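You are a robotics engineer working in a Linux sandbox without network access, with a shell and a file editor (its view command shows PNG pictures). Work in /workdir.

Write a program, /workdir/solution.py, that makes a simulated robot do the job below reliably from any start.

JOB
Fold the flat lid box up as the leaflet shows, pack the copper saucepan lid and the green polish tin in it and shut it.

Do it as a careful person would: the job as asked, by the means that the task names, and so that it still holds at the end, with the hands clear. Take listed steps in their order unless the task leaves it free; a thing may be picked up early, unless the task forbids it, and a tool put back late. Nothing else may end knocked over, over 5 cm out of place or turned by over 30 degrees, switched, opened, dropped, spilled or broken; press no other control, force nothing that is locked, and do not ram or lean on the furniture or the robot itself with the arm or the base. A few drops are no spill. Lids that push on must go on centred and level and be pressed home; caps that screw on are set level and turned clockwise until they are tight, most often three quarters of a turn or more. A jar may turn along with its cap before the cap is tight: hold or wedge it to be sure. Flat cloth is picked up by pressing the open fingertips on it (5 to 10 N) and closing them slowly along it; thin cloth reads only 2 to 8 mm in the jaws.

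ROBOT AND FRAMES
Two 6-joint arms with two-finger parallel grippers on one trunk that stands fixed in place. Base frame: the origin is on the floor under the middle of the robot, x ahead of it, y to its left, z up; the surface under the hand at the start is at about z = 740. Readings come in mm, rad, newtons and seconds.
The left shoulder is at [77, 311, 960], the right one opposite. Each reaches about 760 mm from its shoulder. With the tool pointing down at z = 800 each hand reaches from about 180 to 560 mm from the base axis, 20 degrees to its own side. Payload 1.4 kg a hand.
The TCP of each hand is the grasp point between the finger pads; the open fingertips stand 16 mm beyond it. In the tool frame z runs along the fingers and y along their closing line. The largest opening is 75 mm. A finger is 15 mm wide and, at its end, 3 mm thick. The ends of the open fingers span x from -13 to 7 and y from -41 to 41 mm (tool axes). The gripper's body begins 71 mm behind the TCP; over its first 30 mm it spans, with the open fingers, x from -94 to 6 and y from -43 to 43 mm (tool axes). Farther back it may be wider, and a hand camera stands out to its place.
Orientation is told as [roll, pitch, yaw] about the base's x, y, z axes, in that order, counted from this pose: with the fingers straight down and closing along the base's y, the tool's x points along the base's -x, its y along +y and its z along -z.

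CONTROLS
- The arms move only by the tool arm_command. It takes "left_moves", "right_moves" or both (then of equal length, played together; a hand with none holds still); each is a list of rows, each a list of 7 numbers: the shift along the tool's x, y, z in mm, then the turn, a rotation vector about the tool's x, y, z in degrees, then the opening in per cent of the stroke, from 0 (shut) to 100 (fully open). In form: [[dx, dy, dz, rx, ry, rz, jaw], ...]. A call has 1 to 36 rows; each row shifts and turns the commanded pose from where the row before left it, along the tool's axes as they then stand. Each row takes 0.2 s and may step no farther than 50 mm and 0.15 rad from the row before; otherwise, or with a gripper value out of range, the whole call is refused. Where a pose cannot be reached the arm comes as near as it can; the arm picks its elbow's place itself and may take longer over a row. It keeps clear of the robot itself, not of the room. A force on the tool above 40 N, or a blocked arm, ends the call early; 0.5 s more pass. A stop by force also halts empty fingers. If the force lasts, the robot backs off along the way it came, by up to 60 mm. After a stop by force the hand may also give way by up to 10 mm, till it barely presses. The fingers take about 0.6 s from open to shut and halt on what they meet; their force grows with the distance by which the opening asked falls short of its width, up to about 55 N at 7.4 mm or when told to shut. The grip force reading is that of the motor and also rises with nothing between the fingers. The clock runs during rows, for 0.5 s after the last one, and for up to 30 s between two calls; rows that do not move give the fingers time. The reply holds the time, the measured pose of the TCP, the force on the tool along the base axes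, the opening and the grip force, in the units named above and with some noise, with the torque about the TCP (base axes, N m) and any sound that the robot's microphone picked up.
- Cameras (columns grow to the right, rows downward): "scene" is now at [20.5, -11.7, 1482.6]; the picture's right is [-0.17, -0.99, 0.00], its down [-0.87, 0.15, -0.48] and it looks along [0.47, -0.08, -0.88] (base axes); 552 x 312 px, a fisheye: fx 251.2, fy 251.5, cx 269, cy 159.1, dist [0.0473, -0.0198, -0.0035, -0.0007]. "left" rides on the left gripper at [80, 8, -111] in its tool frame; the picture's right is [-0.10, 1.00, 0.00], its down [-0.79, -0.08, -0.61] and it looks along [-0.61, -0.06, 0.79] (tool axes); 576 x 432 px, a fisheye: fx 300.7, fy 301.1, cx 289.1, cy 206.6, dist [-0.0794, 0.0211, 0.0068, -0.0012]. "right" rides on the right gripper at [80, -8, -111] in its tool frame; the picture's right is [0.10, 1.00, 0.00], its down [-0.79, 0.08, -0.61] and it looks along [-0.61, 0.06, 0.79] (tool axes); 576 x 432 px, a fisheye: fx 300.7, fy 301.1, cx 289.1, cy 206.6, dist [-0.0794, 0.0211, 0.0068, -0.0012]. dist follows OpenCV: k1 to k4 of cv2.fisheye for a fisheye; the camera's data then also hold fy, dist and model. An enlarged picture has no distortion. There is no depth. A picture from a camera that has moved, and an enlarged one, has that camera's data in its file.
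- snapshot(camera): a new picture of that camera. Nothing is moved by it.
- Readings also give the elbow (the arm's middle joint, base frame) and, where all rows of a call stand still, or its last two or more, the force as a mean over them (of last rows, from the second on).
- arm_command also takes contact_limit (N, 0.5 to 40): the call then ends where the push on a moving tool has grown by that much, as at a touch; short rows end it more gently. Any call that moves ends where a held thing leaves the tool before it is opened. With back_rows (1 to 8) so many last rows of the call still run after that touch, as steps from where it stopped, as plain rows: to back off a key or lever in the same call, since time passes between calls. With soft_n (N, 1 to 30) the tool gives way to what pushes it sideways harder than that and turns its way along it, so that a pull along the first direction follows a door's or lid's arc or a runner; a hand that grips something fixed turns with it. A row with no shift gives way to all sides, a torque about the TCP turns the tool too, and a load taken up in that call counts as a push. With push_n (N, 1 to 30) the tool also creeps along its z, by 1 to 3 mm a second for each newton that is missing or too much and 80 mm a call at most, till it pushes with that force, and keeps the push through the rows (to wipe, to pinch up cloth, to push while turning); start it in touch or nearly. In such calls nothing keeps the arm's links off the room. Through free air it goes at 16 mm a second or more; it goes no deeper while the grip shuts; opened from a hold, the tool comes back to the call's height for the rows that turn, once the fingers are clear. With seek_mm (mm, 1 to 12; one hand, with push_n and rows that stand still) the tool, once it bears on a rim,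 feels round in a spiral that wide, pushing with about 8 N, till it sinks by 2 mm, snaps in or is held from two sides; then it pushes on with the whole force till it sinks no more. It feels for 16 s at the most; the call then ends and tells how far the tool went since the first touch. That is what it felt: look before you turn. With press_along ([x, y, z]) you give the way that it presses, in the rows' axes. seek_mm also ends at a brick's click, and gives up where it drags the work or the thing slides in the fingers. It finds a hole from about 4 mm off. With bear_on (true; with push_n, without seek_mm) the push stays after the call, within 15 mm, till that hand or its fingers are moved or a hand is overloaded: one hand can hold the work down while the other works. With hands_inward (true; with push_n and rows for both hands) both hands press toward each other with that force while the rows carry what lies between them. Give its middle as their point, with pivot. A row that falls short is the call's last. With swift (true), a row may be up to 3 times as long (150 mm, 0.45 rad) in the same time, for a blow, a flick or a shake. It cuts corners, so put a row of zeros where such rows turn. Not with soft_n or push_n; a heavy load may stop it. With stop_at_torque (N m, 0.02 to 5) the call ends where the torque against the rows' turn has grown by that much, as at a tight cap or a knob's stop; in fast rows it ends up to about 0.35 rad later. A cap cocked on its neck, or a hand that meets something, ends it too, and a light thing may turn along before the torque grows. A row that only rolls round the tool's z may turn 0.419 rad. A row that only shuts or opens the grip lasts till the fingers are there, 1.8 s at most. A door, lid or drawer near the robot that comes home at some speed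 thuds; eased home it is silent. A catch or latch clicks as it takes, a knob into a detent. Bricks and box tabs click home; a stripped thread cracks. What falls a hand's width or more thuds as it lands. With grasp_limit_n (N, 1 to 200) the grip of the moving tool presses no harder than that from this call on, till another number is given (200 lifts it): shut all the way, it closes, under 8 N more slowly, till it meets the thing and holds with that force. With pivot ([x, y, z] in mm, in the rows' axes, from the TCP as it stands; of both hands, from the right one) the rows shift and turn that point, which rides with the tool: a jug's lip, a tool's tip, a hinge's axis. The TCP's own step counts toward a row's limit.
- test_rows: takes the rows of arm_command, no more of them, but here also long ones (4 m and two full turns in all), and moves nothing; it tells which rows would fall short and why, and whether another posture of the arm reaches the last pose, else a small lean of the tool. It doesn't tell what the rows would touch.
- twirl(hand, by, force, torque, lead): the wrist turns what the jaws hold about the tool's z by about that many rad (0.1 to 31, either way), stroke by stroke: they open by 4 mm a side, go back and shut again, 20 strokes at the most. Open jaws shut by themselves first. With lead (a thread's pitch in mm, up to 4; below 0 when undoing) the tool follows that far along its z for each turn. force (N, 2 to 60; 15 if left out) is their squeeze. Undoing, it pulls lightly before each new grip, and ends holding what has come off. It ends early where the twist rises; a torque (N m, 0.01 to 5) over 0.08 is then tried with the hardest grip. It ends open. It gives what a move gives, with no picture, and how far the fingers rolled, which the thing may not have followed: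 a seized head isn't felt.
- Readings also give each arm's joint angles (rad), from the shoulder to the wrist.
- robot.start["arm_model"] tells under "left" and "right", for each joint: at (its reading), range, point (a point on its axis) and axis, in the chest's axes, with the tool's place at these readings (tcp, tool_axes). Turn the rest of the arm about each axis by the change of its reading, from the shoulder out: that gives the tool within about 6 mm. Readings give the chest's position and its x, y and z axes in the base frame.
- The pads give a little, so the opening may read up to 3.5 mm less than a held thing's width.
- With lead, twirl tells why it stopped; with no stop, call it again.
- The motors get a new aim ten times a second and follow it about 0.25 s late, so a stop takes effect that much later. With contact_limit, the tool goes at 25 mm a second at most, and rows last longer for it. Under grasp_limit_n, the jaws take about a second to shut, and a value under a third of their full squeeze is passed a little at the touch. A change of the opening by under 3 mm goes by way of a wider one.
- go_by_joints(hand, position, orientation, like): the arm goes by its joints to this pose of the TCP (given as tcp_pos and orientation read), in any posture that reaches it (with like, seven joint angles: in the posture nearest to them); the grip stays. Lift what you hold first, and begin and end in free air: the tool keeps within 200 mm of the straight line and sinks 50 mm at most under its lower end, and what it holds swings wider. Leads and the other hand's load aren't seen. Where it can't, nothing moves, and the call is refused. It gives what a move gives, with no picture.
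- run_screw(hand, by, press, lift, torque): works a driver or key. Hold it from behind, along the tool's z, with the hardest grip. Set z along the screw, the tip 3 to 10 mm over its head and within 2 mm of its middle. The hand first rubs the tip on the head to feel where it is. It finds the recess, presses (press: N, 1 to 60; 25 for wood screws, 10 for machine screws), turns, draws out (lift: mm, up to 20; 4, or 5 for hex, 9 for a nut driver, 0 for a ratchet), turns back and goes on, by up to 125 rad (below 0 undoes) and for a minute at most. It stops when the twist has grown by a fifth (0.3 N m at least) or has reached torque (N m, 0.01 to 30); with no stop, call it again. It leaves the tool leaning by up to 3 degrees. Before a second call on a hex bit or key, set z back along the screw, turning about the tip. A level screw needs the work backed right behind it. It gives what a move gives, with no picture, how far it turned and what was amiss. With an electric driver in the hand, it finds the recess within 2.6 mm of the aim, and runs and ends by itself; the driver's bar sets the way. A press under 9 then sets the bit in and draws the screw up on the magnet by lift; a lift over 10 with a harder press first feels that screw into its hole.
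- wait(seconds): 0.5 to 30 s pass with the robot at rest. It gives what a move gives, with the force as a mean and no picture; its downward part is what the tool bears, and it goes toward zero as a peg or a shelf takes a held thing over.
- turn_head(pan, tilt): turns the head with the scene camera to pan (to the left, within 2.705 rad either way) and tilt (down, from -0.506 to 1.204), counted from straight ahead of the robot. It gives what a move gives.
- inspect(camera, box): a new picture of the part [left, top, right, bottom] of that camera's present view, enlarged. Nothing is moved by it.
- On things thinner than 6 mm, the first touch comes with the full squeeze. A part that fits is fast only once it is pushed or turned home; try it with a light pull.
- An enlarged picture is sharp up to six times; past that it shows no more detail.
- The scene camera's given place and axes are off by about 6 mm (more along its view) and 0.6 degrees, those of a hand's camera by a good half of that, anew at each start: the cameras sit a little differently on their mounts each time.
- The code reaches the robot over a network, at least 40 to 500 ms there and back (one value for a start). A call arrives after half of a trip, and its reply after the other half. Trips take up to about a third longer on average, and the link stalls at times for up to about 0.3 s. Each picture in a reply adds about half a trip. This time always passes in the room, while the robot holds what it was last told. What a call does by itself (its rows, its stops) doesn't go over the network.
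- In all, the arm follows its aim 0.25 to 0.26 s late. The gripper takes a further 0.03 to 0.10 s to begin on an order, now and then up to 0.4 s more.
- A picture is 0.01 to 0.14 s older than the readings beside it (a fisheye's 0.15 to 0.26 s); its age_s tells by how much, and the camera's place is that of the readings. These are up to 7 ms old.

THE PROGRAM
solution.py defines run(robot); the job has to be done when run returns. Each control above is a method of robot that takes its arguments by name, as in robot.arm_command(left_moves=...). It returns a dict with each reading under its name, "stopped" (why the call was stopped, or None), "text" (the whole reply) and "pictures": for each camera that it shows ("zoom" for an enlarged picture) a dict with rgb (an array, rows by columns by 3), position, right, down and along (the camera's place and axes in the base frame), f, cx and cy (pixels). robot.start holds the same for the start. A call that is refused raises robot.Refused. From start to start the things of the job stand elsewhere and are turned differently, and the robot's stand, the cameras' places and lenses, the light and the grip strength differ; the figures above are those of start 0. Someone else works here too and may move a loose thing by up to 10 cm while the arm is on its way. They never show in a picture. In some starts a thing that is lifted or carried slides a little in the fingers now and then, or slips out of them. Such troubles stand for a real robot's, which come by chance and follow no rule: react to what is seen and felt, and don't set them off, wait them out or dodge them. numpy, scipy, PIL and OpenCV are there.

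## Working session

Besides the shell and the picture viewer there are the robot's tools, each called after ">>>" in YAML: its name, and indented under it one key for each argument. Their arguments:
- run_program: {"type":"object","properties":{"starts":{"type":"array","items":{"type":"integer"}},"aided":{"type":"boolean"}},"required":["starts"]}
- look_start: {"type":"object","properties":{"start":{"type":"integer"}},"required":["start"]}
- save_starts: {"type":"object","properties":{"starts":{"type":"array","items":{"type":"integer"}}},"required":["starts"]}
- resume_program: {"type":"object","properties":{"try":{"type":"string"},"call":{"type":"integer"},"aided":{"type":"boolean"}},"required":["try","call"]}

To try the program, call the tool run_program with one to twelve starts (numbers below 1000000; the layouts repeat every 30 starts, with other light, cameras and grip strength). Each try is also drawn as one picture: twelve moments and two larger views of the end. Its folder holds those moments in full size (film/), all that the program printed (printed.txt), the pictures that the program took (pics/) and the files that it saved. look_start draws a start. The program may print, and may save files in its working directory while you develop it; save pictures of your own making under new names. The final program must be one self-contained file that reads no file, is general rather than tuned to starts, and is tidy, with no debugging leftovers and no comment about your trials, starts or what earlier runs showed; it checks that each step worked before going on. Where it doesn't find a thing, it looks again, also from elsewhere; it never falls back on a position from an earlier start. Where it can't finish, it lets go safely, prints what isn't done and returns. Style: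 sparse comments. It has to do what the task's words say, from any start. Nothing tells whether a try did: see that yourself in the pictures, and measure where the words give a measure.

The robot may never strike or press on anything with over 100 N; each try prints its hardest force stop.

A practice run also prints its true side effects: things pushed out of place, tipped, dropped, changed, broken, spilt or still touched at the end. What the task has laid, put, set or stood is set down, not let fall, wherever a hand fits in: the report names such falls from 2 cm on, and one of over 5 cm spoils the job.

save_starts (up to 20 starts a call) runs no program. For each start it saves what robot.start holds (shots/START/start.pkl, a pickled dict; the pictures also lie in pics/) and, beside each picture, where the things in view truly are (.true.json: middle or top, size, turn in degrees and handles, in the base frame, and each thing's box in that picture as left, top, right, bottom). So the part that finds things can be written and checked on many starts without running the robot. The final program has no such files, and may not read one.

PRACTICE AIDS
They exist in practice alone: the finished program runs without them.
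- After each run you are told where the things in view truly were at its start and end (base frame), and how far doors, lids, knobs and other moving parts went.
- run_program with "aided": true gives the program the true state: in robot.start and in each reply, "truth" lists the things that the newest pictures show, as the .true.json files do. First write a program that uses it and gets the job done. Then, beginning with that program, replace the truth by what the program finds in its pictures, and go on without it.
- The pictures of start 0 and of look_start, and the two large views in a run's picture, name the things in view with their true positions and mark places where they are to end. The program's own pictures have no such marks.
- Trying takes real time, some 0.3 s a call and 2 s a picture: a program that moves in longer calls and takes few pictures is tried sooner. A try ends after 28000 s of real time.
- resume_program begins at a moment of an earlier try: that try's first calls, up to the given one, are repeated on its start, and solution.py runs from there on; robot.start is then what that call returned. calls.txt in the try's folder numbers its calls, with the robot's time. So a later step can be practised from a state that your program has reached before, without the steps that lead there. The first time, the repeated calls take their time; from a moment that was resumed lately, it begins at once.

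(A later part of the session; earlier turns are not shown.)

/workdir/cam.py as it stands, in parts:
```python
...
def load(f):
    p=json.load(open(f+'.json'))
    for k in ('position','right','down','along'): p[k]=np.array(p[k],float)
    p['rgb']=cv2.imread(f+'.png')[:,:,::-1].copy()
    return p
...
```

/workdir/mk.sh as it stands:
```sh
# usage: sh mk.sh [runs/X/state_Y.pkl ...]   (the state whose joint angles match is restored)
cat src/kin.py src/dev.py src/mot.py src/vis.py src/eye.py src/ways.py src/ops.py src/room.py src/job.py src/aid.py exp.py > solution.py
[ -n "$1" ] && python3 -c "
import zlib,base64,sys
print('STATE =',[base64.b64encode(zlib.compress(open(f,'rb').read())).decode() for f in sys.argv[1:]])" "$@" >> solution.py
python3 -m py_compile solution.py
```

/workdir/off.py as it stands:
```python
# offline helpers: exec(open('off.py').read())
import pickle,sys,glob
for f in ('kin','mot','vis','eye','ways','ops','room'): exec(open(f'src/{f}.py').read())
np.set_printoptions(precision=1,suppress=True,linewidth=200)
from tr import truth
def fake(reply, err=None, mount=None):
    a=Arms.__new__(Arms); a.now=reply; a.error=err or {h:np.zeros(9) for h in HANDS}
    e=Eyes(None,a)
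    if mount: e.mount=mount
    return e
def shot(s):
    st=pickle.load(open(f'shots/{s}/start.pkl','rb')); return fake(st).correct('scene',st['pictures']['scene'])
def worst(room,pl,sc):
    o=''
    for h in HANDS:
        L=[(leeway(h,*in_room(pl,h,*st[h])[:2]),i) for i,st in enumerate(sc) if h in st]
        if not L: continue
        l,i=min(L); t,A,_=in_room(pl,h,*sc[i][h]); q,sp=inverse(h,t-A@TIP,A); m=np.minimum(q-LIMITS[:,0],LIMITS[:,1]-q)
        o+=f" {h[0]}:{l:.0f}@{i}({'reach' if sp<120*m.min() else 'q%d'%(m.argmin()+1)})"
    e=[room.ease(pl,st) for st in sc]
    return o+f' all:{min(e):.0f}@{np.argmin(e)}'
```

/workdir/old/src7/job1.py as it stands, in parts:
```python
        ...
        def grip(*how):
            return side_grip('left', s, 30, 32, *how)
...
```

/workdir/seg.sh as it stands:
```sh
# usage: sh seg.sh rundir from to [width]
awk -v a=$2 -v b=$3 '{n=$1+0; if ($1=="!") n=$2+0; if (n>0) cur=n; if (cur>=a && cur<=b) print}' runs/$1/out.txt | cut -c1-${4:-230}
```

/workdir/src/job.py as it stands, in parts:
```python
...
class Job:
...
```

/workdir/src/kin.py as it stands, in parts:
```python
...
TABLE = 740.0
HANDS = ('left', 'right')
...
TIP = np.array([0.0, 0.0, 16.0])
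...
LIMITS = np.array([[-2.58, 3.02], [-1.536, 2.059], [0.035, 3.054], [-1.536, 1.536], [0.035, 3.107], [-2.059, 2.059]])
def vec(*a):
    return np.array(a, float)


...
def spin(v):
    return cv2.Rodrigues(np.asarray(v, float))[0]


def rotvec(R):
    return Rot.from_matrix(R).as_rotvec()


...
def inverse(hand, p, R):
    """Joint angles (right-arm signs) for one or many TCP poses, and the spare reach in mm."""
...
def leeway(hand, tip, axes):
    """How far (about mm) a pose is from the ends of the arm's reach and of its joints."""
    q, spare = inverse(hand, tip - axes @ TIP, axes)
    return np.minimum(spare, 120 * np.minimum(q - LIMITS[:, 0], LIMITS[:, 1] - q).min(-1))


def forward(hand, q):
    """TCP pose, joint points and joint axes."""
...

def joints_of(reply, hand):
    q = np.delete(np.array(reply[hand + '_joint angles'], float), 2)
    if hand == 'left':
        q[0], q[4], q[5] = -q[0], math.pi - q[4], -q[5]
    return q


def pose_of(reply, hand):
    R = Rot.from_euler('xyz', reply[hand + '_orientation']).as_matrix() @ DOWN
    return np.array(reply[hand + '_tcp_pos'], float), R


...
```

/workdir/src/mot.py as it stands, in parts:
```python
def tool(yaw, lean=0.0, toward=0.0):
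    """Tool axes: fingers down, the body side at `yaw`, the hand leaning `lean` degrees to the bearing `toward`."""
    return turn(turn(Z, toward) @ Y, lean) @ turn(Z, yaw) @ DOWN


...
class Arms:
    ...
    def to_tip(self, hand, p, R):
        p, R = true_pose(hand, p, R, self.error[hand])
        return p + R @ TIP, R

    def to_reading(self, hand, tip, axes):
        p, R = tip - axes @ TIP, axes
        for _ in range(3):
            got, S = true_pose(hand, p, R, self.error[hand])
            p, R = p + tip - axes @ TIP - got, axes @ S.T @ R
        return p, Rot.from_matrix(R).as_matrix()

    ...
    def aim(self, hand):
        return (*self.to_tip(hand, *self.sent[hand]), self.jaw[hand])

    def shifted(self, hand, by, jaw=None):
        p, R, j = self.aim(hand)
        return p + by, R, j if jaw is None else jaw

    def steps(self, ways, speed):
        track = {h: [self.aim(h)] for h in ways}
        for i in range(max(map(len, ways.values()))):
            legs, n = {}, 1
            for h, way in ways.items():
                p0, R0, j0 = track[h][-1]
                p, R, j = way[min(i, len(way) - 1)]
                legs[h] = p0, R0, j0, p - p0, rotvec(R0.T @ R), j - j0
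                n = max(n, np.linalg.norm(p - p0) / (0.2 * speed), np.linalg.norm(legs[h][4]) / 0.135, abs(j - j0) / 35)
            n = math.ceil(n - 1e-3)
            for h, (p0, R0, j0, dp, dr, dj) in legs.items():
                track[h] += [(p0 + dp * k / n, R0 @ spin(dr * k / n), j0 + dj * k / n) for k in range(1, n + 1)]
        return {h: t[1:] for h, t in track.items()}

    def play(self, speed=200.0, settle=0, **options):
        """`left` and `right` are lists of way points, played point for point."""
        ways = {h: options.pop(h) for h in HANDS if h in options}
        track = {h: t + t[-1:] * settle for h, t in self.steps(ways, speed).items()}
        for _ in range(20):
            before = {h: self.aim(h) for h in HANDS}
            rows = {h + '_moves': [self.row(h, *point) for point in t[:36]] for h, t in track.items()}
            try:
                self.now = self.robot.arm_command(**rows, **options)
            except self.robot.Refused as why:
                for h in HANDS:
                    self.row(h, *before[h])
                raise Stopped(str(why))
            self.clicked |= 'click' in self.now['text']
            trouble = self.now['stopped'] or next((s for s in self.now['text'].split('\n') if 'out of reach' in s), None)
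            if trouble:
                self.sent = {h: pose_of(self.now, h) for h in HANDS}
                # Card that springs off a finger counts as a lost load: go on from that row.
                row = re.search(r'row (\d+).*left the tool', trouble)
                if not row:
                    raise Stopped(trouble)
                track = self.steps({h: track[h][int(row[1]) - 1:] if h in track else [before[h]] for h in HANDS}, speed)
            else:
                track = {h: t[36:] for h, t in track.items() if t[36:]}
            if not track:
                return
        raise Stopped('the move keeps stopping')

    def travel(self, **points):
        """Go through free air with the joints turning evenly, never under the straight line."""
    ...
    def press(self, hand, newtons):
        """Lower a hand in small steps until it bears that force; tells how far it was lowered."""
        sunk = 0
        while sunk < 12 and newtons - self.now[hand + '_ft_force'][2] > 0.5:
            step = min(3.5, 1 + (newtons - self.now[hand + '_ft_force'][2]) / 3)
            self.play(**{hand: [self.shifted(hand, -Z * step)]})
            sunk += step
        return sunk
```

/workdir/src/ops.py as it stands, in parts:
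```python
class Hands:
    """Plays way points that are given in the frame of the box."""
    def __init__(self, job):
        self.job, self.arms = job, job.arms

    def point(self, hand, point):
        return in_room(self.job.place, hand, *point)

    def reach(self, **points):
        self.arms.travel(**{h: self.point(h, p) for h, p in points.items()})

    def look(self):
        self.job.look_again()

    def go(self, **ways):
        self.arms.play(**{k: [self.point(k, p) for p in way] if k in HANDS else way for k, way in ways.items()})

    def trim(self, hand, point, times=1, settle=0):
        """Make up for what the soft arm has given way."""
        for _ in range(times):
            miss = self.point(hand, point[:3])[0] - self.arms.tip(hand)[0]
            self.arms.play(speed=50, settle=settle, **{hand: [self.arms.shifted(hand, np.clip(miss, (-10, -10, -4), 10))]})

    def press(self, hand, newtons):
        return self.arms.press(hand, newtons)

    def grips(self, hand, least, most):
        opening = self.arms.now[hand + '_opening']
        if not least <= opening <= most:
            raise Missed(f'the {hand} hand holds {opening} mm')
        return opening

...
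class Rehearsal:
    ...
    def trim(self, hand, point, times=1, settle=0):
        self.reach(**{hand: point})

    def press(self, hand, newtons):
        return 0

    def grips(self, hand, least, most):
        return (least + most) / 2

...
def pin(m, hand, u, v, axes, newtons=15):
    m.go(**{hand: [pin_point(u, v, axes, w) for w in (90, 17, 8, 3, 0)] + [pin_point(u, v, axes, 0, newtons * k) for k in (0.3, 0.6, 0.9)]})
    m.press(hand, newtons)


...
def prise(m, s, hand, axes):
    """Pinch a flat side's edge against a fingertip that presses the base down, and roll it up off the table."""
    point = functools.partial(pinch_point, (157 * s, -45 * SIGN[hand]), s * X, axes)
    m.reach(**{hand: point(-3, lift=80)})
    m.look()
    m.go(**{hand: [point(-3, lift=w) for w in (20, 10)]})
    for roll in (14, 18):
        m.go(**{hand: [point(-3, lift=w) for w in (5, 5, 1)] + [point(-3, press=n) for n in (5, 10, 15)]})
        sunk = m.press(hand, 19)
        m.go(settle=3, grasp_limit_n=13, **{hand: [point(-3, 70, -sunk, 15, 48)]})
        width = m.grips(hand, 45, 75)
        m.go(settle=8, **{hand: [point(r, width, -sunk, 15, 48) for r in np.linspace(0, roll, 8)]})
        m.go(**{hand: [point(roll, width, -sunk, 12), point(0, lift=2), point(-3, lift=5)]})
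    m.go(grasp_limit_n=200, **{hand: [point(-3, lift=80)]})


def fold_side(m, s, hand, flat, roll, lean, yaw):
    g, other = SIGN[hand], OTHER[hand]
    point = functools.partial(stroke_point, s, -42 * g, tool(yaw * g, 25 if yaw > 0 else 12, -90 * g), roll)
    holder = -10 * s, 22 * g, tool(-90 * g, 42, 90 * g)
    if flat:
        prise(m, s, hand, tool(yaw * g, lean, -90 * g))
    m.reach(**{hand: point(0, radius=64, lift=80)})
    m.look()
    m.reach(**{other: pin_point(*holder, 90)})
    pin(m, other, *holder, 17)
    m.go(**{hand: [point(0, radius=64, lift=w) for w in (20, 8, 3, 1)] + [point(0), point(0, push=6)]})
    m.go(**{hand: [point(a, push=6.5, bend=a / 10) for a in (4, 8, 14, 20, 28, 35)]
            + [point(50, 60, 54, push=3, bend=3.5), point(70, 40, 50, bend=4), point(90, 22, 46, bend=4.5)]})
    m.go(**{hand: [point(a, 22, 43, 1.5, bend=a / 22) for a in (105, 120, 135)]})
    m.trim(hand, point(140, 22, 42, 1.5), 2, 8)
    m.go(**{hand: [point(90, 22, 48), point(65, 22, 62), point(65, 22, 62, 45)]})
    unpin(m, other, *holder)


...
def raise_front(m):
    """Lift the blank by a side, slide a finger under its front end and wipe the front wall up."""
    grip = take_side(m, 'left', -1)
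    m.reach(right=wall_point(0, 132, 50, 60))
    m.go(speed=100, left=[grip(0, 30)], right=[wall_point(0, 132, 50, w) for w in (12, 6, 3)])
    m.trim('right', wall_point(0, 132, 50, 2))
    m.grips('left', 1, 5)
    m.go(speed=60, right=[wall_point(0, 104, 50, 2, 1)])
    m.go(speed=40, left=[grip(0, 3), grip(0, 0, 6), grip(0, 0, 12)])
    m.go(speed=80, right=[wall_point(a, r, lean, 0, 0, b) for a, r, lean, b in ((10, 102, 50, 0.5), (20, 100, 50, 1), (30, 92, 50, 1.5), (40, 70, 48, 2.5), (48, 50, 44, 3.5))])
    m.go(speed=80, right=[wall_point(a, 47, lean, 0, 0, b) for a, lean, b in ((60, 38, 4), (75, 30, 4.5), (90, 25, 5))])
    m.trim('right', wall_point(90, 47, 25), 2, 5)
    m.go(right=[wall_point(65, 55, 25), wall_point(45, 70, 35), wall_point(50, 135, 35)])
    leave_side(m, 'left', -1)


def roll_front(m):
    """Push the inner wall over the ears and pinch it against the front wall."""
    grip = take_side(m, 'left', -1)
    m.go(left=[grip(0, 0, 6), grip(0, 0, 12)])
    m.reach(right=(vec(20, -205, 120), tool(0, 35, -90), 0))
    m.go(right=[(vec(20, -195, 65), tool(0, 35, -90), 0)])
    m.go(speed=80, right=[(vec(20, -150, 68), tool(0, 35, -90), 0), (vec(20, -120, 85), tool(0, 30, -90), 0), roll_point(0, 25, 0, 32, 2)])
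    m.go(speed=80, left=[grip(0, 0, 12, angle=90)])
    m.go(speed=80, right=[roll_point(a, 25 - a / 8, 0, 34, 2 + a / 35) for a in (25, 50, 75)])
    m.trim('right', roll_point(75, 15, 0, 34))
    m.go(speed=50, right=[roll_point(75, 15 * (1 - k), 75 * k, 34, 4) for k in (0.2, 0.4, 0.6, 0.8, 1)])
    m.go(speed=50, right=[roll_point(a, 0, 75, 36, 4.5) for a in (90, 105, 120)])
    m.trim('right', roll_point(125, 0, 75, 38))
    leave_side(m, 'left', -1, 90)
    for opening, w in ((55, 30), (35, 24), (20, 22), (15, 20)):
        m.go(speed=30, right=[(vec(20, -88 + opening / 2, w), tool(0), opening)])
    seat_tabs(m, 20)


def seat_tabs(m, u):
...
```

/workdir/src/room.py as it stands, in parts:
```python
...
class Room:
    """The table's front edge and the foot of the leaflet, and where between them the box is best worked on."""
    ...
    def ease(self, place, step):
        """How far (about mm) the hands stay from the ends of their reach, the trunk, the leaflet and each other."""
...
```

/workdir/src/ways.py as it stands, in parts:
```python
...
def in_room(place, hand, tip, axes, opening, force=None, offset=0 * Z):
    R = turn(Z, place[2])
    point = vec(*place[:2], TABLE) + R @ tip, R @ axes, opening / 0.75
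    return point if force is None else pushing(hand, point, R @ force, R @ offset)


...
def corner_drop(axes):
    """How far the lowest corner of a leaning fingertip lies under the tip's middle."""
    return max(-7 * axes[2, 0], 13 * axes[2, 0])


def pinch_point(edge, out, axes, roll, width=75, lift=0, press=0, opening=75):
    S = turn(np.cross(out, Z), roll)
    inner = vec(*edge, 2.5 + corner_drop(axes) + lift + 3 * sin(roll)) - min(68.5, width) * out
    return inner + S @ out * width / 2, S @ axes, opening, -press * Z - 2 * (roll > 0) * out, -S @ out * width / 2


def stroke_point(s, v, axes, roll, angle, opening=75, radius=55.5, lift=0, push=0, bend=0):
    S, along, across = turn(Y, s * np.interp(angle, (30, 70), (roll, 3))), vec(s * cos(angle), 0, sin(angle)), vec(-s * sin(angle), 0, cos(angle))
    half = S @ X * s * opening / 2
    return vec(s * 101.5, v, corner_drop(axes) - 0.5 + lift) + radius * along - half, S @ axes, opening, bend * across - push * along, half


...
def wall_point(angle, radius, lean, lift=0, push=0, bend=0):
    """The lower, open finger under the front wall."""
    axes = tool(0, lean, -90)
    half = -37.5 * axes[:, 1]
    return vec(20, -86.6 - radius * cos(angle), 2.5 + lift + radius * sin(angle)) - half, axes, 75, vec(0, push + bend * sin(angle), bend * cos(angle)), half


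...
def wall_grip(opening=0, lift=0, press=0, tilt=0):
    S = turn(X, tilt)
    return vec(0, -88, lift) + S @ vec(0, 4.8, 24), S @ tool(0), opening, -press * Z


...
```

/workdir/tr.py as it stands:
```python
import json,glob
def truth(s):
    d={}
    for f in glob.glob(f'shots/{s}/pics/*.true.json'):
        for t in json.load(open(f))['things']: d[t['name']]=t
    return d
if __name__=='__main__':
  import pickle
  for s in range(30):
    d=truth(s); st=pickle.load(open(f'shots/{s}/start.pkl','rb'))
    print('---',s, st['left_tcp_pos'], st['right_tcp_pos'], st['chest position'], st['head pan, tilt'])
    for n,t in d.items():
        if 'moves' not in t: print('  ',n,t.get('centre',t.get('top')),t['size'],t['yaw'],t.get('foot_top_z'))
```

```bash
cd /workdir && cat > fr.py <<'E'
exec(open('off.py').read())
def joint_data(d):
    log=pickle.load(open(d+'/log.pkl','rb')); out={h:[] for h in HANDS}
    sent={h:pose_of(log[0][2],h) for h in HANDS}
    for name,kw,r in log[1:]:
        if name!='arm_command': continue
        for h in HANDS:
            if h+'_moves' not in kw: continue
            p,R=sent[h]; Q=[inverse(h,p,R)[0]]
            for row in kw[h+'_moves']:
                p=p+R@vec(*row[:3]); R=R@spin(np.radians(row[3:6])); Q.append(inverse(h,p,R)[0])
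            sent[h]=p,R
            if not r['stopped'] and 'out of reach' not in r['text']:
                out[h].append((r['n'],np.array(Q),inverse(h,*pose_of(r,h))[0],(p+R@TIP),vec(*r[h+'_ft_force'])))
        if r['stopped'] or 'out of reach' in r['text']: sent={h:pose_of(r,h) for h in HANDS}
    return out
if __name__=='__main__':
  for s in (6,13,21):
    D=joint_data(f'runs/054_start{s}')
    for h in HANDS:
        E=[];S=[];G=[]
        for n,Q,q,tip,F in D[h]:
            if tip[2]<TABLE+85: continue
            dq=np.diff(Q,axis=0); z=np.zeros(6)
            for d in dq: z=np.clip(z+d/0.01,-1,1)
            _,R,pts,ax=forward(h,q)
            E.append(q-Q[-1]);S.append(z);G.append([np.cross(pts[4]+63*R[:,2]-pts[j],-Z)@ax[j] for j in range(6)])
        E,S,G=map(np.array,(E,S,G)); E=np.degrees(E); o=f'{s} {h[0]} {len(E)}: '
        for j in range(6):
            A=np.c_[np.ones(len(E)),S[:,j],G[:,j]/300]; c=least_squares(lambda c:np.r_[A@c-E[:,j],1e-2*c],np.zeros(3),loss='soft_l1',f_scale=.1).x
            o+=f"| m{E[:,j].mean():.2f} sd{E[:,j].std():.2f} c{c[0]:.2f} f{c[1]:.2f} g{c[2]:.2f} r{1.48*np.median(abs(A@c-E[:,j])):.2f} "
        print(o)
E
python3 fr.py
```

```text
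6 l 50: | m-0.00 sd0.17 c-0.02 f-0.03 g0.00 r0.15 | m-0.10 sd0.34 c-0.19 f-0.08 g0.08 r0.26 | m0.17 sd0.42 c-0.70 f-0.23 g0.85 r0.24 | m-0.03 sd0.44 c0.05 f-0.20 g-0.42 r0.24 | m-0.07 sd0.29 c-0.05 f-0.14 g0.21 r0.19 | m-0.03 sd0.35 c0.01 f-0.32 g0.00 r0.15 
6 r 55: | m0.14 sd0.42 c0.08 f-0.14 g0.00 r0.33 | m0.46 sd1.08 c-0.35 f-0.34 g0.89 r0.75 | m0.18 sd1.20 c-1.13 f-0.19 g1.21 r0.40 | m-0.23 sd0.87 c0.09 f-0.18 g-0.56 r0.27 | m0.52 sd0.70 c0.34 f0.06 g0.65 r0.45 | m0.18 sd0.46 c0.09 f-0.24 g0.00 r0.31 
13 l 33: | m-0.08 sd0.13 c-0.04 f-0.06 g0.00 r0.08 | m-0.12 sd0.26 c0.81 f-0.15 g-0.89 r0.16 | m0.19 sd0.39 c-2.00 f-0.07 g2.64 r0.36 | m-0.23 sd0.31 c-0.10 f-0.25 g-1.02 r0.27 | m0.16 sd0.24 c0.07 f-0.16 g-1.34 r0.15 | m0.08 sd0.33 c-0.02 f-0.35 g0.00 r0.19 
13 r 55: | m-0.08 sd0.14 c-0.08 f-0.02 g0.00 r0.12 | m-0.05 sd0.33 c0.10 f-0.07 g-0.17 r0.27 | m0.07 sd0.43 c-0.93 f-0.07 g1.18 r0.33 | m-0.08 sd0.36 c-0.05 f-0.13 g0.54 r0.28 | m-0.09 sd0.39 c0.01 f-0.29 g-1.79 r0.36 | m-0.16 sd0.38 c-0.17 f-0.36 g0.00 r0.21 
21 l 84: | m-0.02 sd0.16 c-0.01 f-0.07 g0.00 r0.12 | m0.05 sd0.29 c-0.09 f-0.14 g0.10 r0.23 | m-0.03 sd0.38 c-0.41 f-0.07 g0.45 r0.42 | m-0.02 sd0.38 c0.09 f-0.25 g-1.01 r0.30 | m0.01 sd0.44 c0.08 f-0.27 g0.81 r0.22 | m0.05 sd1.01 c0.01 f-0.20 g0.00 r0.26 
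21 r 77: | m0.11 sd0.22 c0.07 f-0.09 g0.00 r0.19 | m0.17 sd0.36 c-1.38 f-0.20 g1.21 r0.26 | m-0.22 sd0.40 c0.93 f-0.13 g-1.40 r0.35 | m0.18 sd0.42 c0.13 f-0.05 g1.16 r0.28 | m0.29 sd0.31 c0.23 f-0.21 g0.57 r0.23 | m0.13 sd0.35 c0.09 f-0.28 g0.00 r0.23 
```

```bash
cd /workdir
for s in 13 15 2 20 21; do echo "--- $s"; awk '/>> front ears/{exit} /^\{|MARK sides|MISSED|^plan/{print substr($0,1,100)} / fold_side | prise /{ if ($0 ~ /S[-+]=/) {match($0,/F \[[^]]*\]/); f=substr($0,RSTART,RLENGTH); n=split($0,a,"|"); printf "%s%s%s;", $1 substr($2,1,1), f, a[n]}}' runs/054_start$s/out.txt | grep -v "None$"; done
```

```text
--- 13
{'s': 1, 'hand': 'right', 'flat': True, 'roll': 12, 'lean': 4, 'yaw': 90}
52pF [2 -0 20] S+=20;53pF [-9 -4 1] 327,-14,1 S+=4;56pF [4 2 21] 328,-14,0 S+=5;57pF [1 0 22] S+=29;58pF [-9 -3 1] S+=10;MISSED sides right hand out of reach, approached as far as the arm can: row 4 (row 4: joint 4 at its
== MARK sides0 call 65 time 104.4 | 328,-14,0 y14 t0 
{'s': 1, 'hand': 'right', 'flat': True, 'roll': 12, 'lean': 4, 'yaw': 90}
74pF [2 1 20] S+=30;75pF [-11 -4 2] S+=12;79pF [2 2 20] S+=37;80pF [6 3 -1] 330,-14,0 y14 S+=15;MISSED sides right hand out of reach, approached as far as the arm can: row 4 (row 4: joint 4 at its
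== MARK sides1 call 87 time 143.2 | 330,-14,0 y14 t0 
{'s': 1, 'hand': 'left', 'flat': False, 'roll': 12, 'lean': 4, 'yaw': 90}
95fF [5 -2 0] y15 S+=93;96fF [7 -3 4] S+=137 FE+=-4 BE+=-4;97fF [5 -3 6] S+=138 FE+=-7 BE+=-7;98fF [5 -3 6] S+=139 FE+=-9 BE+=-9;99fF [-0 -0 -2] S+=80;== MARK sides2 call 102 time 174.9 | 330,-14,0 y15 t0 
plan [329.9 -30.5  14.8] -> [380. -32.  16.] 18 ['left', 1]
{'s': -1, 'hand': 'right', 'flat': True, 'roll': 12, 'lean': 4, 'yaw': 90}
plan [329.9 -30.5  14.8] -> [380. -32.  16.] 18 ['left', 1]
120pF [-4 -0 8] S-=2;125pF [-2 0 9] 375,-20,0 S-=7;133fF [1 -0 1] 384,-23,0 y17 S-=19;== MARK sides3 call 140 time 251.1 | 384,-23,0 y17 t0 
{'s': -1, 'hand': 'right', 'flat': False, 'roll': 12, 'lean': 4, 'yaw': 90}
148fF [-9 -1 2] 388,-26,0 y18 S-=88;149fF [-6 -0 4] S-=134;150fF [-3 -1 6] S-=135;151fF [-3 -0 7] S-=136 FE-=-3 BE-=-3;152fF [-0 0 -3] 388,-27,0 S-=78;== MARK sides4 call 155 time 283.5 | 388,-27,0 y18 t0 
--- 15
{'s': -1, 'hand': 'left', 'flat': True, 'roll': 12, 'lean': 24, 'yaw': 90}
52pF [2 -1 17] 467,-156,0 S-=2;56pF [-2 0 15] 465,-156,0 S-=4;64fF [-7 3 1] 472,-156,0 y-19 S-=3;== MARK sides0 call 71 time 123.0 | 472,-156,0 y-19 t0 
{'s': -1, 'hand': 'left', 'flat': True, 'roll': 12, 'lean': 24, 'yaw': 90}
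90pF [-8 2 14] 467,-156,0 S-=24;91pF [7 -3 2] 479,-161,0 S-=8;98fF [-12 5 3] 483,-161,0 y-20 S-=83;99fF [-12 4 5] S-=135;100fF [-10 3 6] S-=136 FE-=-4 BE-=-3;101fF [-9 5 7] S-=137 FE-=-5 BE-=-5;102fF [-0 0 -2] S-=79;== MARK sides1 call 105 time 195.1 | 483,-161,0 y-20 t0 
plan [ 471.6 -161.3  -20. ] -> [ 430. -144.  -20.] 18 ['left', -1]
{'s': 1, 'hand': 'right', 'flat': True, 'roll': 12, 'lean': 4, 'yaw': 90}
plan [ 471.6 -161.3  -20. ] -> [ 430. -144.  -20.] 18 ['left', -1]
138pF [3 1 20] S+=21;139pF [5 3 0] S+=5;144pF [3 2 12] 445,-146,0 S+=25;145pF [-10 -5 0] 443,-145,0 y-21 S+=10;152fF [9 2 -0] S+=88;153fF [8 0 5] S+=136 FE+=-2 BE+=-2;155fF [6 2 4] S+=137 FE+=-4 BE+=-4;156fF [7 2 -2] S+=79;== MARK sides2 call 159 time 301.3 | 443,-145,0 y-21 t0 
--- 2
{'s': -1, 'hand': 'right', 'flat': True, 'roll': 12, 'lean': 0, 'yaw': -90}
52pF [3 -3 12] 455,-176,0 S-=3;56pF [3 -2 8] 454,-177,0 S-=5;64fF [-8 2 3] 465,-180,0 y35 S-=84;65fF [-8 4 5] S-=130;66fF [-2 -2 4] 465,-181,0 S-=135;67fF [0 -4 5] S-=136 FE-=-3 BE-=-3;68fF [0 -0 -3] S-=78;== MARK sides0 call 71 time 127.5 | 465,-180,0 y35 t0 S-=78
plan [ 469.7 -173.9   35.3] -> [ 370. -144.    0.] 18 ['left', -1]
{'s': 1, 'hand': 'right', 'flat': True, 'roll': 12, 'lean': 4, 'yaw': 90}
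plan [ 469.7 -173.9   35.3] -> [ 370. -144.    0.] 18 ['left', -1]
MISSED sides the right hand holds 0.0 mm
== MARK sides1 call 82 time 144.4 | 465,-180,0 y35 t0 S-=78
plan [ 469.7 -173.9   35.3] -> [ 370. -144.    0.] 18 ['left', -1]
{'s': 1, 'hand': 'right', 'flat': True, 'roll': 12, 'lean': 4, 'yaw': 90}
plan [ 469.7 -173.9   35.3] -> [ 370. -144.    0.] 18 ['left', -1]
107pF [4 1 19] 372,-148,0 S+=18;108pF [-8 -2 2] S+=3;111pF [2 2 19] 373,-148,0 S+=26;112pF [-8 -3 2] 373,-148,1 S+=8;119fF [7 -0 1] S+=82;120fF [8 -0 4] S+=136 FE+=-2 BE+=-2;123fF [-1 1 -3] S+=79;== MARK sides2 call 126 time 237.3 | 375,-152,0 y1 t0 S-=78
--- 20
{'s': -1, 'hand': 'right', 'flat': True, 'roll': 12, 'lean': 4, 'yaw': 90}
45pF [-5 0 17] S-=18;46pF [5 2 -2] 485,40,0 y18 S-=4;49pF [-5 -1 16] 484,39,0 S-=23;50pF [5 3 1] 493,44,0 y19 S-=6;56fF [-8 -0 3] 495,43,0 S-=7;57fF [1 1 0] 500,43,0 y21 S-=9;== MARK sides0 call 64 time 118.0 | 500,43,0 y21 t0 
{'s': -1, 'hand': 'right', 'flat': True, 'roll': 12, 'lean': 4, 'yaw': 90}
72pF [-4 1 18] S-=27;73pF [5 2 -1] 500,42,0 S-=9;76pF [-6 1 16] 500,42,0 S-=27;77pF [5 2 -1] 508,45,0 y23 S-=9;84fF [-13 0 2] 517,44,0 y25 S-=75;85fF [-11 -0 6] S-=122;86fF [-10 -0 5] S-=134;88fF [-0 0 -3] S-=76;== MARK sides1 call 91 time 177.3 | 517,44,0 y25 t0 
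plan [517.3  41.   24.4] -> [380. -48.  -8.] 18 ['left', -1]
{'s': 1, 'hand': 'right', 'flat': True, 'roll': 12, 'lean': 4, 'yaw': 90}
plan [517.3  41.   24.4] -> [380. -48.  -8.] 18 ['left', -1]
115pF [4 4 19] 386,-45,0 S-=76;116pF [0 -1 22] S+=20;117pF [-11 -5 1] S+=4;120pF [1 -1 19] S+=30;121pF [-8 -5 1] 388,-45,1 S+=10;128fF [9 1 3] S+=82;129fF [7 2 5] S+=135;130fF [7 0 4] S+=137 FE+=-4 BE+=-4;132fF [-1 0 -3] S+=79;== MARK sides2 call 135 time 275.8 | 388,-46,0 y-7 t0 
--- 21
{'s': 1, 'hand': 'right', 'flat': True, 'roll': 12, 'lean': 4, 'yaw': 90}
53pF [3 2 20] 381,-2,0 S+=20;54pF [-6 -5 1] S+=4;58pF [1 -3 14] 379,-1,1 S+=8;66fF [3 -3 2] S+=86;67fF [7 3 4] S+=135;68fF [4 3 4] S+=136 FE+=-4 BE+=-4;69fF [5 3 4] S+=137 FE+=-5 BE+=-5;70fF [-2 -1 -3] S+=79;== MARK sides0 call 73 time 117.2 | 377,0,0 y-12 t0 
plan [376.6  -2.  -11.7] -> [390.   0.  -8.] 18 ['left', 1]
{'s': -1, 'hand': 'right', 'flat': True, 'roll': 12, 'lean': 4, 'yaw': 90}
plan [376.6  -2.  -11.7] -> [390.   0.  -8.] 18 ['left', 1]
91pF [-4 -2 17] S-=21;92pF [2 4 -3] S-=5;96pF [-4 -1 12] 395,0,0 S-=21 S+=78;97pF [2 1 0] 398,0,0 y-7 S-=10;104fF [-5 -2 2] 405,-3,0 y-6 S-=78;105fF [-7 -5 4] S-=129;106fF [-6 -4 7] S-=136 FE-=-3 BE-=-3;108fF [1 1 -3] S-=77;== MARK sides1 call 111 time 190.1 | 405,-4,0 y-6 t0 
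```

```bash
cd /workdir; ls runs | grep -E "^04[01]"; ls runs/040*/ | head -20; f=$(ls runs/040*/solution.py 2>/dev/null | head -1); [ -n "$f" ] && awk '/^def go\(/,0' $f | cut -c1-220 | grep -v STATE | head -40; cut -c1-200 runs/040*/out.txt | head -24
```

```text
040_start21
041_start21
calls.txt
film
film.png
log.pkl
out.txt
pics
printed.txt
solution.py
state_end.pkl
def go(job, a, robot):
    job.true_place()
    def peek():
        say([robot.truth['flat lid box ' + k]['now'] for k in ('front wall', 'wall top', 'inner wall')])
    S = tool(0, 20, 180)
    job.go(right=[(vec(-60, -83, 90), S, 50), (vec(-60, -83, 12), S, 50)])
    job.bear(grasp_limit_n=9, settle=8, right=[(vec(-60, -83, 12), S, 0)]); peek()
    axes = tool(-90, 35, 90)
    job.go(left=[(vec(50, -81, w), axes, 0) for w in (110, 75, 65, 60)] + [(vec(50, -81, 58), axes, 0, -n * Z) for n in (4,)]); peek()
    for n in (10, 16, 22):
        job.go(speed=30, settle=3, left=[(vec(50, -81, 58), axes, 0, -n * Z)]); peek()
    job.bear(grasp_limit_n=25, settle=8, right=[(vec(-60, -83, 12), S, 0)]); peek()
    job.bear(grasp_limit_n=200, settle=8, right=[(vec(-60, -83, 12), S, 0)]); peek()
    job.bear(settle=8, right=[(vec(-60, -83, 12), S, 50)]); peek()
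    job.go(left=[(vec(50, -81, w), axes, 0) for w in (62, 100)])
    peek()
152  r at [-62.1 -82.7 11 ] o49.6 g0 err [-2 0 -1] F [-0 -0 2]  | 403,5,1 y-4 t0 S-=88 S+=88 FE-=90 FE+=90 BE-=70 BE+=74 FW=90 WT=70 IW=109
153  r at [-62.1 -83.1 10.4] o10.3 g6 err [-2 1 -2] F [-2 -2 2]  | 403,6,0 WT=69
[89.9, 69.4, 109.2]
154  l at [50.7 -81.3 60.5] o0.0 g42 err [4 -4 9] F [-7 5 5] gap6 | 403,7,1 BE+=73 WT=70 IW=110
[90.0, 69.8, 110.2]
155  l at [49.3 -82.4 58.8] o0.0 g42 err [ 7 -13 17] F [-5 3 12] gap3 |
[90.0, 70.3, 109.8]
156  l at [48.4 -82.2 57 ] o0.0 g42 err [11 -22 25] F [-3 2 19] gap-1 | WT=71 IW=109
[89.9, 70.8, 109.3]
157  l at [46 -80.4 53.5] o0.0 g42 err [14 -29 30] F [-4 3 25] gap-3 | t1 WT=73 IW=108
[89.9, 72.6, 107.6]
158  r at [-61.5 -83.4 10 ] o8.8 g24 err [-2 1 -2] F [1 -0 0] gap-3 | 403,6,1 S-=89 S+=89 WT=75 IW=106
[89.9, 74.8, 105.5]
159  r at [-61.5 -83.5 9.9] o8.9 g24 err [-2 0 -2] F [-0 0 0] gap-3 | WT=76 IW=104
[89.8, 76.0, 104.3]
   ! 160 heard: click, click | heard: click, click
160  r at [-62 -83.6 10.5] o49.9 g0 err [-2 0 -2] F [-1 -1 1] gap-3 | WT=87 IW=92
[89.5, 87.2, 92.0]
161  l at [48.9 -83 99.3] o0.0 g42 err [-0 -1 -1] F [-3 3 -2] gap-20 | 404,6,1 t0
[89.5, 87.4, 91.8]
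== MARK end call 161 time 290.9 | 404,6,1 y-4 t0 S-=89 S+=89 FE-=90 FE+=90 BE-=70 BE+=73 FW=90 WT=87 IW=92
real time 39.160873889923096 calls 161
```

```bash
cd /workdir && cat > t.py <<'E'
exec(open('off.py').read())
room=Room(shot(21))
pls=[vec(*p) for p in ((410,-10,0),(412,-126,2),(449,-100,-14),(425,-10,11),(390,-40,-8),(420,-60,8))]
import itertools
res=[]
for (ur,lr,tr),ul,yl,ll,tl in itertools.product(((-50,20,180),(-30,15,180),(50,0,0),(30,0,0),(0,0,0),(60,10,180)),(55,-55),(-90,90),(25,35),(60,90,120)):
    if ur*ul>0: continue
    A=tool(yl+tl-90,ll,tl); r=(vec(ur,-83,14),tool(0,lr,tr),30)
    sc=[dict(right=r,left=p) for p in ((vec(ul,-81,80),A,0),(vec(ul,-81,58),A,0),(vec(ul,-81,58),A,0,-22*Z))]
    e=[min(room.ease(pl,st) for st in sc) for pl in pls]
    res.append((np.mean(np.minimum(e,30)),(ur,lr,tr),ul,yl,ll,tl,np.round(e)))
for r in sorted(res,key=lambda r:-r[0])[:10]: print(r)
E
python3 t.py
```

```text
(np.float64(-31.07980222333518), (-50, 20, 180), 55, 90, 35, 90, array([-19., -45., -25., -40., -11., -45.]))
(np.float64(-33.432425012390304), (-50, 20, 180), 55, 90, 25, 90, array([-18., -43., -43., -39., -14., -43.]))
(np.float64(-34.09955245644833), (60, 10, 180), -55, 90, 35, 60, array([-26., -47., -41., -30., -26., -36.]))
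(np.float64(-41.86657942271399), (50, 0, 0), -55, 90, 25, 60, array([-47., -41., -33., -41., -48., -41.]))
(np.float64(-43.939573321285174), (50, 0, 0), -55, 90, 35, 60, array([-38., -51., -53., -41., -38., -44.]))
(np.float64(-44.15725512670841), (-50, 20, 180), 55, 90, 35, 60, array([ -14.,  -67., -124.,   -9.,  -28.,  -24.]))
(np.float64(-48.75679142289164), (-50, 20, 180), 55, 90, 25, 60, array([ -15.,  -76., -120.,  -20.,  -28.,  -33.]))
(np.float64(-49.044626689326044), (60, 10, 180), -55, 90, 25, 90, array([-37., -62., -43., -60., -28., -64.]))
(np.float64(-49.37459879939033), (60, 10, 180), -55, 90, 35, 90, array([-38., -64., -39., -62., -28., -66.]))
(np.float64(-49.926752563022866), (50, 0, 0), -55, 90, 35, 90, array([-38., -64., -40., -62., -30., -66.]))
```

```bash
cd /workdir && cat > t.py <<'E'
exec(open('off.py').read())
room=Room(shot(21))
pls=[vec(*p) for p in ((410,-10,0),(412,-126,2),(449,-100,-14),(425,-10,11),(390,-40,-8),(420,-60,8))]
import itertools
res=[]
for (ur,lr,tr),ul,yl,ll,tl in itertools.product(((-50,20,180),(-50,35,180),(50,0,0),(50,15,0),(40,25,0),(65,5,0)),(55,-55,-70),(0,45,90,135,180),(25,35,45),(60,90,120,150)):
    if ur*ul>0: continue
    A=tool(yl+tl-90,ll,tl); r=(vec(ur,-83,14),tool(0,lr,tr),20)
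    sc=[dict(right=r,left=p) for p in ((vec(ul,-81,70),A,0),(vec(ul,-81,58),A,0))]
    e=[min(room.ease(pl,st) for st in sc) for pl in pls]
    res.append((np.mean(np.minimum(e,30)),(ur,lr,tr),ul,yl,ll,tl,np.round(e)))
for r in sorted(res,key=lambda r:-r[0])[:14]: print(r)
E
python3 t.py | sed 's/np.float64//; s/array//'
```

```text
((26.53034670747873), (50, 0, 0), -55, 180, 45, 120, ([44., 56., 32.,  9., 41., 38.]))
((26.186666531385217), (50, 0, 0), -55, 45, 45, 90, ([44., 29., 58.,  9., 58., 29.]))
((25.96467722973958), (50, 0, 0), -70, 180, 45, 120, ([44., 54., 34.,  9., 27., 38.]))
((25.81040815360321), (50, 0, 0), -55, 0, 45, 90, ([29., 29., 29.,  9., 29., 29.]))
((25.792854086695982), (50, 0, 0), -70, 0, 45, 90, ([29., 29., 29.,  9., 29., 29.]))
((25.57392350410231), (50, 0, 0), -55, 0, 45, 120, ([44., 51., 51.,  9., 24., 38.]))
((25.285410520166693), (50, 0, 0), -70, 45, 45, 90, ([44., 27., 57.,  9., 57., 26.]))
((23.09825333224838), (50, 0, 0), -70, 0, 45, 120, ([33., 36., 63.,  9.,  9., 38.]))
((22.41462445882352), (50, 0, 0), -70, 180, 35, 120, ([ 44.,  46.,  31., -15.,  30.,  38.]))
((22.216789378789105), (50, 0, 0), -70, 0, 35, 120, ([27., 27., 27.,  9., 17., 27.]))
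((14.793781558084126), (50, 0, 0), -55, 45, 35, 90, ([16., 16., 16.,  9., 16., 16.]))
((13.495839224919658), (50, 0, 0), -70, 45, 35, 90, ([14., 14., 14.,  9., 14., 14.]))
((12.79773916802848), (65, 5, 0), -55, 180, 45, 120, ([ 10.,  39.,  30., -26.,  41.,   3.]))
((12.79773916802848), (65, 5, 0), -70, 45, 35, 90, ([ 10.,  32.,  30., -26.,  44.,   3.]))
```

```bash
cd /workdir && python3 - <<'E'
import re
def sub(f,a,b,n=1):
    s=open(f).read(); assert s.count(a)>=1,(f,a); open(f,'w').write(s.replace(a,b) if n==0 else s.replace(a,b,n))
sub('src/kin.py','''def joints_of(reply, hand):
    q = np.delete(np.array(reply[hand + '_joint angles'], float), 2)
    if hand == 'left':
        q[0], q[4], q[5] = -q[0], math.pi - q[4], -q[5]
    return q
''','''def within_reach(hand, p, R):
    """The nearest TCP pose that the joints allow; the fingertip's place counts for more than the tool's axes."""
    low, high = LIMITS[:, 0] + vec(0.02, 0.02, 0.35, 0.02, 0.02, 0.02), LIMITS[:, 1] - 0.02

    def miss(q):
        p1, R1, _, _ = forward(hand, q)
        return np.r_[p1 + R1 @ TIP - p - R @ TIP, 40 * rotvec(R1 @ R.T)]

    return forward(hand, least_squares(miss, np.clip(inverse(hand, p, R)[0], low, high), bounds=(low, high)).x)[:2]
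''')
sub('src/mot.py','''    def steps(self, ways, speed):
''','''    def possible(self, hand, tip, axes, jaw):
        p, R = self.to_reading(hand, tip, axes)
        if not -25 < leeway(hand, p + R @ TIP, R) < 1:
            return tip, axes, jaw
        return (*self.to_tip(hand, *within_reach(hand, p, R)), jaw)

    def steps(self, ways, speed):
''')
sub('src/mot.py',"ways = {h: options.pop(h) for h in HANDS if h in options}","ways = {h: [self.possible(h, *point) for point in options.pop(h)] for h in HANDS if h in options}")
sub('src/mot.py','''        """Lower a hand in small steps until it bears that force; tells how far it was lowered."""
        sunk = 0
        while sunk < 12 and newtons - self.now[hand + '_ft_force'][2] > 0.5:
            step = min(3.5, 1 + (newtons - self.now[hand + '_ft_force'][2]) / 3)
            self.play(**{hand: [self.shifted(hand, -Z * step)]})
            sunk += step
        return sunk''','''        """Lower or ease a hand in small steps until it bears about that force; tells how far it was lowered."""
        sunk = 0
        for _ in range(5):
            lack = newtons - self.now[hand + '_ft_force'][2]
            if -7 < lack < 0.5 or sunk > 11:
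                break
            step = np.clip(1 + lack / 3, -3, 3.5)
            self.play(**{hand: [self.shifted(hand, -Z * step)]})
            sunk += step
        return sunk''')
sub('src/ops.py','''        self.job, self.arms = job, job.arms

    def point(self, hand, point):
        return in_room(self.job.place, hand, *point)

    def reach(self, **points):
        self.arms.travel(**{h: self.point(h, p) for h, p in points.items()})
''','''        self.job, self.arms = job, job.arms
        self.droop = dict.fromkeys(HANDS, 0.0)

    def point(self, hand, point):
        return in_room(self.job.place, hand, point[0] + self.droop[hand] * Z, *point[1:])

    def note_droop(self, hands):
        for h in hands:
            self.droop[h] += 0.7 * (np.clip(self.arms.aim(h)[0][2] - self.arms.tip(h)[0][2], -4, 12) - self.droop[h])

    def reach(self, **points):
        self.arms.travel(**{h: self.point(h, p) for h, p in points.items()})
        self.note_droop(points)

    def hover(self, hand, point):
        self.go(settle=1, **{hand: [point]})
        self.note_droop([hand])
''')
sub('src/ops.py',"miss = self.point(hand, point[:3])[0] - self.arms.tip(hand)[0]","miss = in_room(self.job.place, hand, *point[:3])[0] - self.arms.tip(hand)[0]")
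sub('src/ops.py','''    def trim(self, hand, point, times=1, settle=0):
        self.reach(**{hand: point})
''','''    def trim(self, hand, point, times=1, settle=0):
        self.reach(**{hand: point})

    hover = trim
''')
sub('src/ops.py',"for k in (0.3, 0.6, 0.9)]})","for k in (0.25, 0.5, 0.75)]})")
sub('src/ops.py',"    m.go(**{hand: [point(-3, lift=w) for w in (20, 10)]})\n","    m.hover(hand, point(-3, lift=12))\n")
sub('src/ops.py',"    m.go(**{hand: [point(0, radius=64, lift=w) for w in (20, 8, 3, 1)]","    m.hover(hand, point(0, radius=64, lift=12))\n    m.go(**{hand: [point(0, radius=64, lift=w) for w in (5, 1)]")
sub('src/ways.py',"corner_drop(axes) - 0.5 + lift","corner_drop(axes) + lift")
sub('src/ops.py','''    m.go(speed=100, left=[grip(0, 30)], right=[wall_point(0, 132, 50, w) for w in (12, 6, 3)])
    m.trim('right', wall_point(0, 132, 50, 2))
    m.grips('left', 1, 5)
    m.go(speed=60, right=[wall_point(0, 104, 50, 2, 1)])''','''    m.go(speed=100, left=[grip(0, 42)], right=[wall_point(0, 132, 50, 20)])
    m.hover('right', wall_point(0, 132, 50, 9))
    m.grips('left', 1, 5)
    m.go(speed=60, right=[wall_point(0, 130, 50, 5), wall_point(0, 104, 50, 5, 1)])''')
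sub('src/ways.py',"return vec(20, -86.6 - radius","return vec(10, -86.6 - radius")
sub('src/ops.py','''        m.go(speed=30, right=[(vec(20, -88 + opening / 2, w), tool(0), opening)])
''','''        m.go(speed=30, right=[(vec(20, -88 + opening / 2, w), tool(0), opening)])
    m.go(speed=30, settle=3, right=[(vec(20, -82, 17), tool(0), 0)])
    m.grips('right', 6, 12)
''')
E
cat > exp.py <<'E'


Job.observe, Job.packed = _true_observe, _true_packed


def go(job, a, robot):
    m = Hands(job); u = 0
    m.reach(right=wall_grip(50, 70))
    m.go(right=[wall_grip(50, -2)])
    m.go(grasp_limit_n=32, settle=6, right=[(vec(u, -83, 22), tool(0), 0)])
    m.go(speed=30, settle=1, right=[(vec(u, -83, 22), tool(0), 0, -n * Z) for n in (8, 16)])
    for rr in ((4,8,12),(16,20),(24,28)):
        m.go(speed=30, settle=3, right=[(vec(u, -83 - 0.3 * r, 22 - r / 6), tool(0, r, 90), 0, -16 * Z) for r in rr])
    m.go(grasp_limit_n=200, right=[(vec(u, -88, 20), tool(0, 20, 90), 40), (vec(u, -83, 24), tool(0), 50), (vec(u, -83, 95), tool(0), 50)])
E
sh mk.sh runs/054_start2/state_tabs0.pkl
```

```text
(no output)
```

>>> resume_program:
  try: "054_start2"
  call: 223
  aided: true

```text
start 2: the program ran to its end; ended at 455 s after 9 calls; force stops 0; side effects: none; picture: runs/055_start2/film.png
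truly, at the start (base frame, mm): flat lid box middle [457.0, -174.0, 741.0], turned 34.0 degrees; copper saucepan lid middle [578.0, 359.0, 755.0], turned -129.0 degrees; flat lid box inside top [456.0, -172.0, 743.0], turned 34.0 degrees; green polish tin middle [411.0, -450.0, 749.0], turned -179.0 degrees; flat lid box left side middle [351.0, -247.0, 741.0], turned to 0.0 degrees (shut 90.0, open 0.0); flat lid box lid middle [331.0, 11.0, 741.0], turned to -0.0 degrees (shut 90.0, open 0.0); flat lid box left lid wing middle [232.0, -54.0, 741.0], turned to 0.0 degrees (shut 90.0, open 0.0); flat lid box lid flap middle [272.0, 97.0, 741.0], turned to 0.0 degrees (shut 90.0, open 0.0); flat lid box left back ear middle [287.0, -154.0, 741.0], turned to 0.0 degrees (shut 90.0, open 0.0); flat lid box left front ear middle [415.0, -339.0, 741.0], turned to -0.0 degrees (shut 90.0, open 0.0); flat lid box back wall middle [393.0, -79.0, 741.0], turned to -0.0 degrees (shut 90.0, open 0.0); flat lid box right lid wing middle [427.0, 80.0, 741.0], turned to 0.0 degrees (shut 90.0, open 0.0); flat lid box front wall middle [522.0, -268.0, 741.0], turned to -0.0 degrees (shut 90.0, open 0.0); flat lid box wall top middle [540.0, -293.0, 741.0], turned to -0.0 degrees (shut 90.0, open 0.0); flat lid box right back ear middle [500.0, -8.0, 741.0], turned to 0.0 degrees (shut 90.0, open 0.0); flat lid box inner wall middle [557.0, -318.0, 741.0], turned to -0.0 degrees (shut 90.0, open 0.0)
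truly, at the end (base frame, mm): flat lid box middle [412.0, -118.0, 741.0], turned 2.0 degrees; copper saucepan lid middle [578.0, 359.0, 755.0], turned -129.0 degrees; flat lid box inside top [411.0, -117.0, 743.0], turned 2.0 degrees; green polish tin middle [377.0, -442.0, 749.0], turned -177.0 degrees; flat lid box wall top middle [415.0, -202.0, 797.0], turned to 74.6 degrees (shut 90.0, open 0.0); flat lid box inner wall middle [415.0, -198.0, 771.0], turned to 104.4 degrees (shut 90.0, open 0.0); flat lid box front wall middle [415.0, -205.0, 769.0], turned to 89.7 degrees (shut 90.0, open 0.0); flat lid box left front ear middle [342.0, -205.0, 770.0], turned to 89.6 degrees (shut 90.0, open 0.0); flat lid box right side middle [514.0, -114.0, 769.0], turned to 88.5 degrees (shut 90.0, open 0.0); flat lid box left side middle [309.0, -122.0, 769.0], turned to 88.5 degrees (shut 90.0, open 0.0); flat lid box right back ear middle [482.0, -24.0, 770.0], turned to 74.4 degrees (shut 90.0, open 0.0); flat lid box left back ear middle [334.0, -29.0, 770.0], turned to 72.4 degrees (shut 90.0, open 0.0); flat lid box back wall middle [407.0, -4.0, 742.0], turned to 0.0 degrees (shut 90.0, open 0.0); flat lid box lid middle [403.0, 105.0, 742.0], turned to -0.0 degrees (shut 90.0, open 0.0); flat lid box right lid wing middle [521.0, 113.0, 742.0], turned to 0.1 degrees (shut 90.0, open 0.0); flat lid box left lid wing middle [284.0, 104.0, 742.0], turned to 0.2 degrees (shut 90.0, open 0.0)
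truly, parts that move: flat lid box left side turns from 90 (shut) to 0 (open) degrees: 0 at the start, 0 to 135.8 on the way, 88.5 at the end; flat lid box lid turns from 90 (shut) to 0 (open) degrees: -0 at the start, -0.5 to 1 on the way, -0 at the end; flat lid box left lid wing turns from 90 (shut) to 0 (open) degrees: 0 at the start, 0 to 0.2 on the way, 0.2 at the end; flat lid box lid flap turns from 90 (shut) to 0 (open) degrees: 0 at the start, 0 to 0.1 on the way, 0.1 at the end; flat lid box left back ear turns from 90 (shut) to 0 (open) degrees: 0 at the start, -2.7 to 128.3 on the way, 72.4 at the end; flat lid box left front ear turns from 90 (shut) to 0 (open) degrees: -0 at the start, -2.7 to 137 on the way, 89.6 at the end; flat lid box back wall turns from 90 (shut) to 0 (open) degrees: -0 at the start, -1 to 0.8 on the way, 0 at the end; flat lid box right lid wing turns from 90 (shut) to 0 (open) degrees: 0 at the start, 0 to 0.1 on the way, 0.1 at the end
```

```bash
cd /workdir; cut -c1-200 runs/055*/out.txt
```

```text
225 run r at [-1.1 -83.8 93.1] o49.6 g0 err [-1 -1 -1] F [-0 1 2]  | 412,-126,0 y2 t0 S-=88 S+=88 FE-=90 FE+=90 BE-=72 BE+=74 FW=90 WT=70 IW=109
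226 run r at [ 0.7 -82.5 19.9] o49.6 g0 err [1 1 -3] F [-3 -1 2]  |
227 run r at [ 0.9 -82.8 19.5] o8.5 g41 err [1 0 -3] F [1 0 -0]  | 412,-126,1 IW=110
228 run r at [ 0.8 -83.8 17.6] o8.5 g42 err [-0 1 5] F [5 1 15]  | 412,-126,0
229 run r at [ 0.2 -83.5 16.7] o11.8 g36 err [-2 1 8] F [6 -5 19]  | 412,-121,0 WT=73 IW=107
230 run r at [-0.8 -85.4 15.7] o16.8 g36 err [-3 -1 11] F [6 -5 21]  | 412,-118,0 WT=74 IW=106
231 run r at [-1.3 -87.2 14.6] o22.7 g33 err [-4 -5 15] F [3 -4 24]  | S-=89 S+=89 WT=76 IW=105
232 run r at [ 1.7 -91 92.4] o49.9 g0 err [2 0 -3] F [1 -0 -3]  | S-=88 S+=88 WT=75 IW=104
== MARK end call 232 time 454.6 | 412,-118,0 y2 t0 S-=88 S+=88 FE-=90 FE+=90 BE-=72 BE+=74 FW=90 WT=75 IW=104
real time 14.347254753112793 calls 232
```

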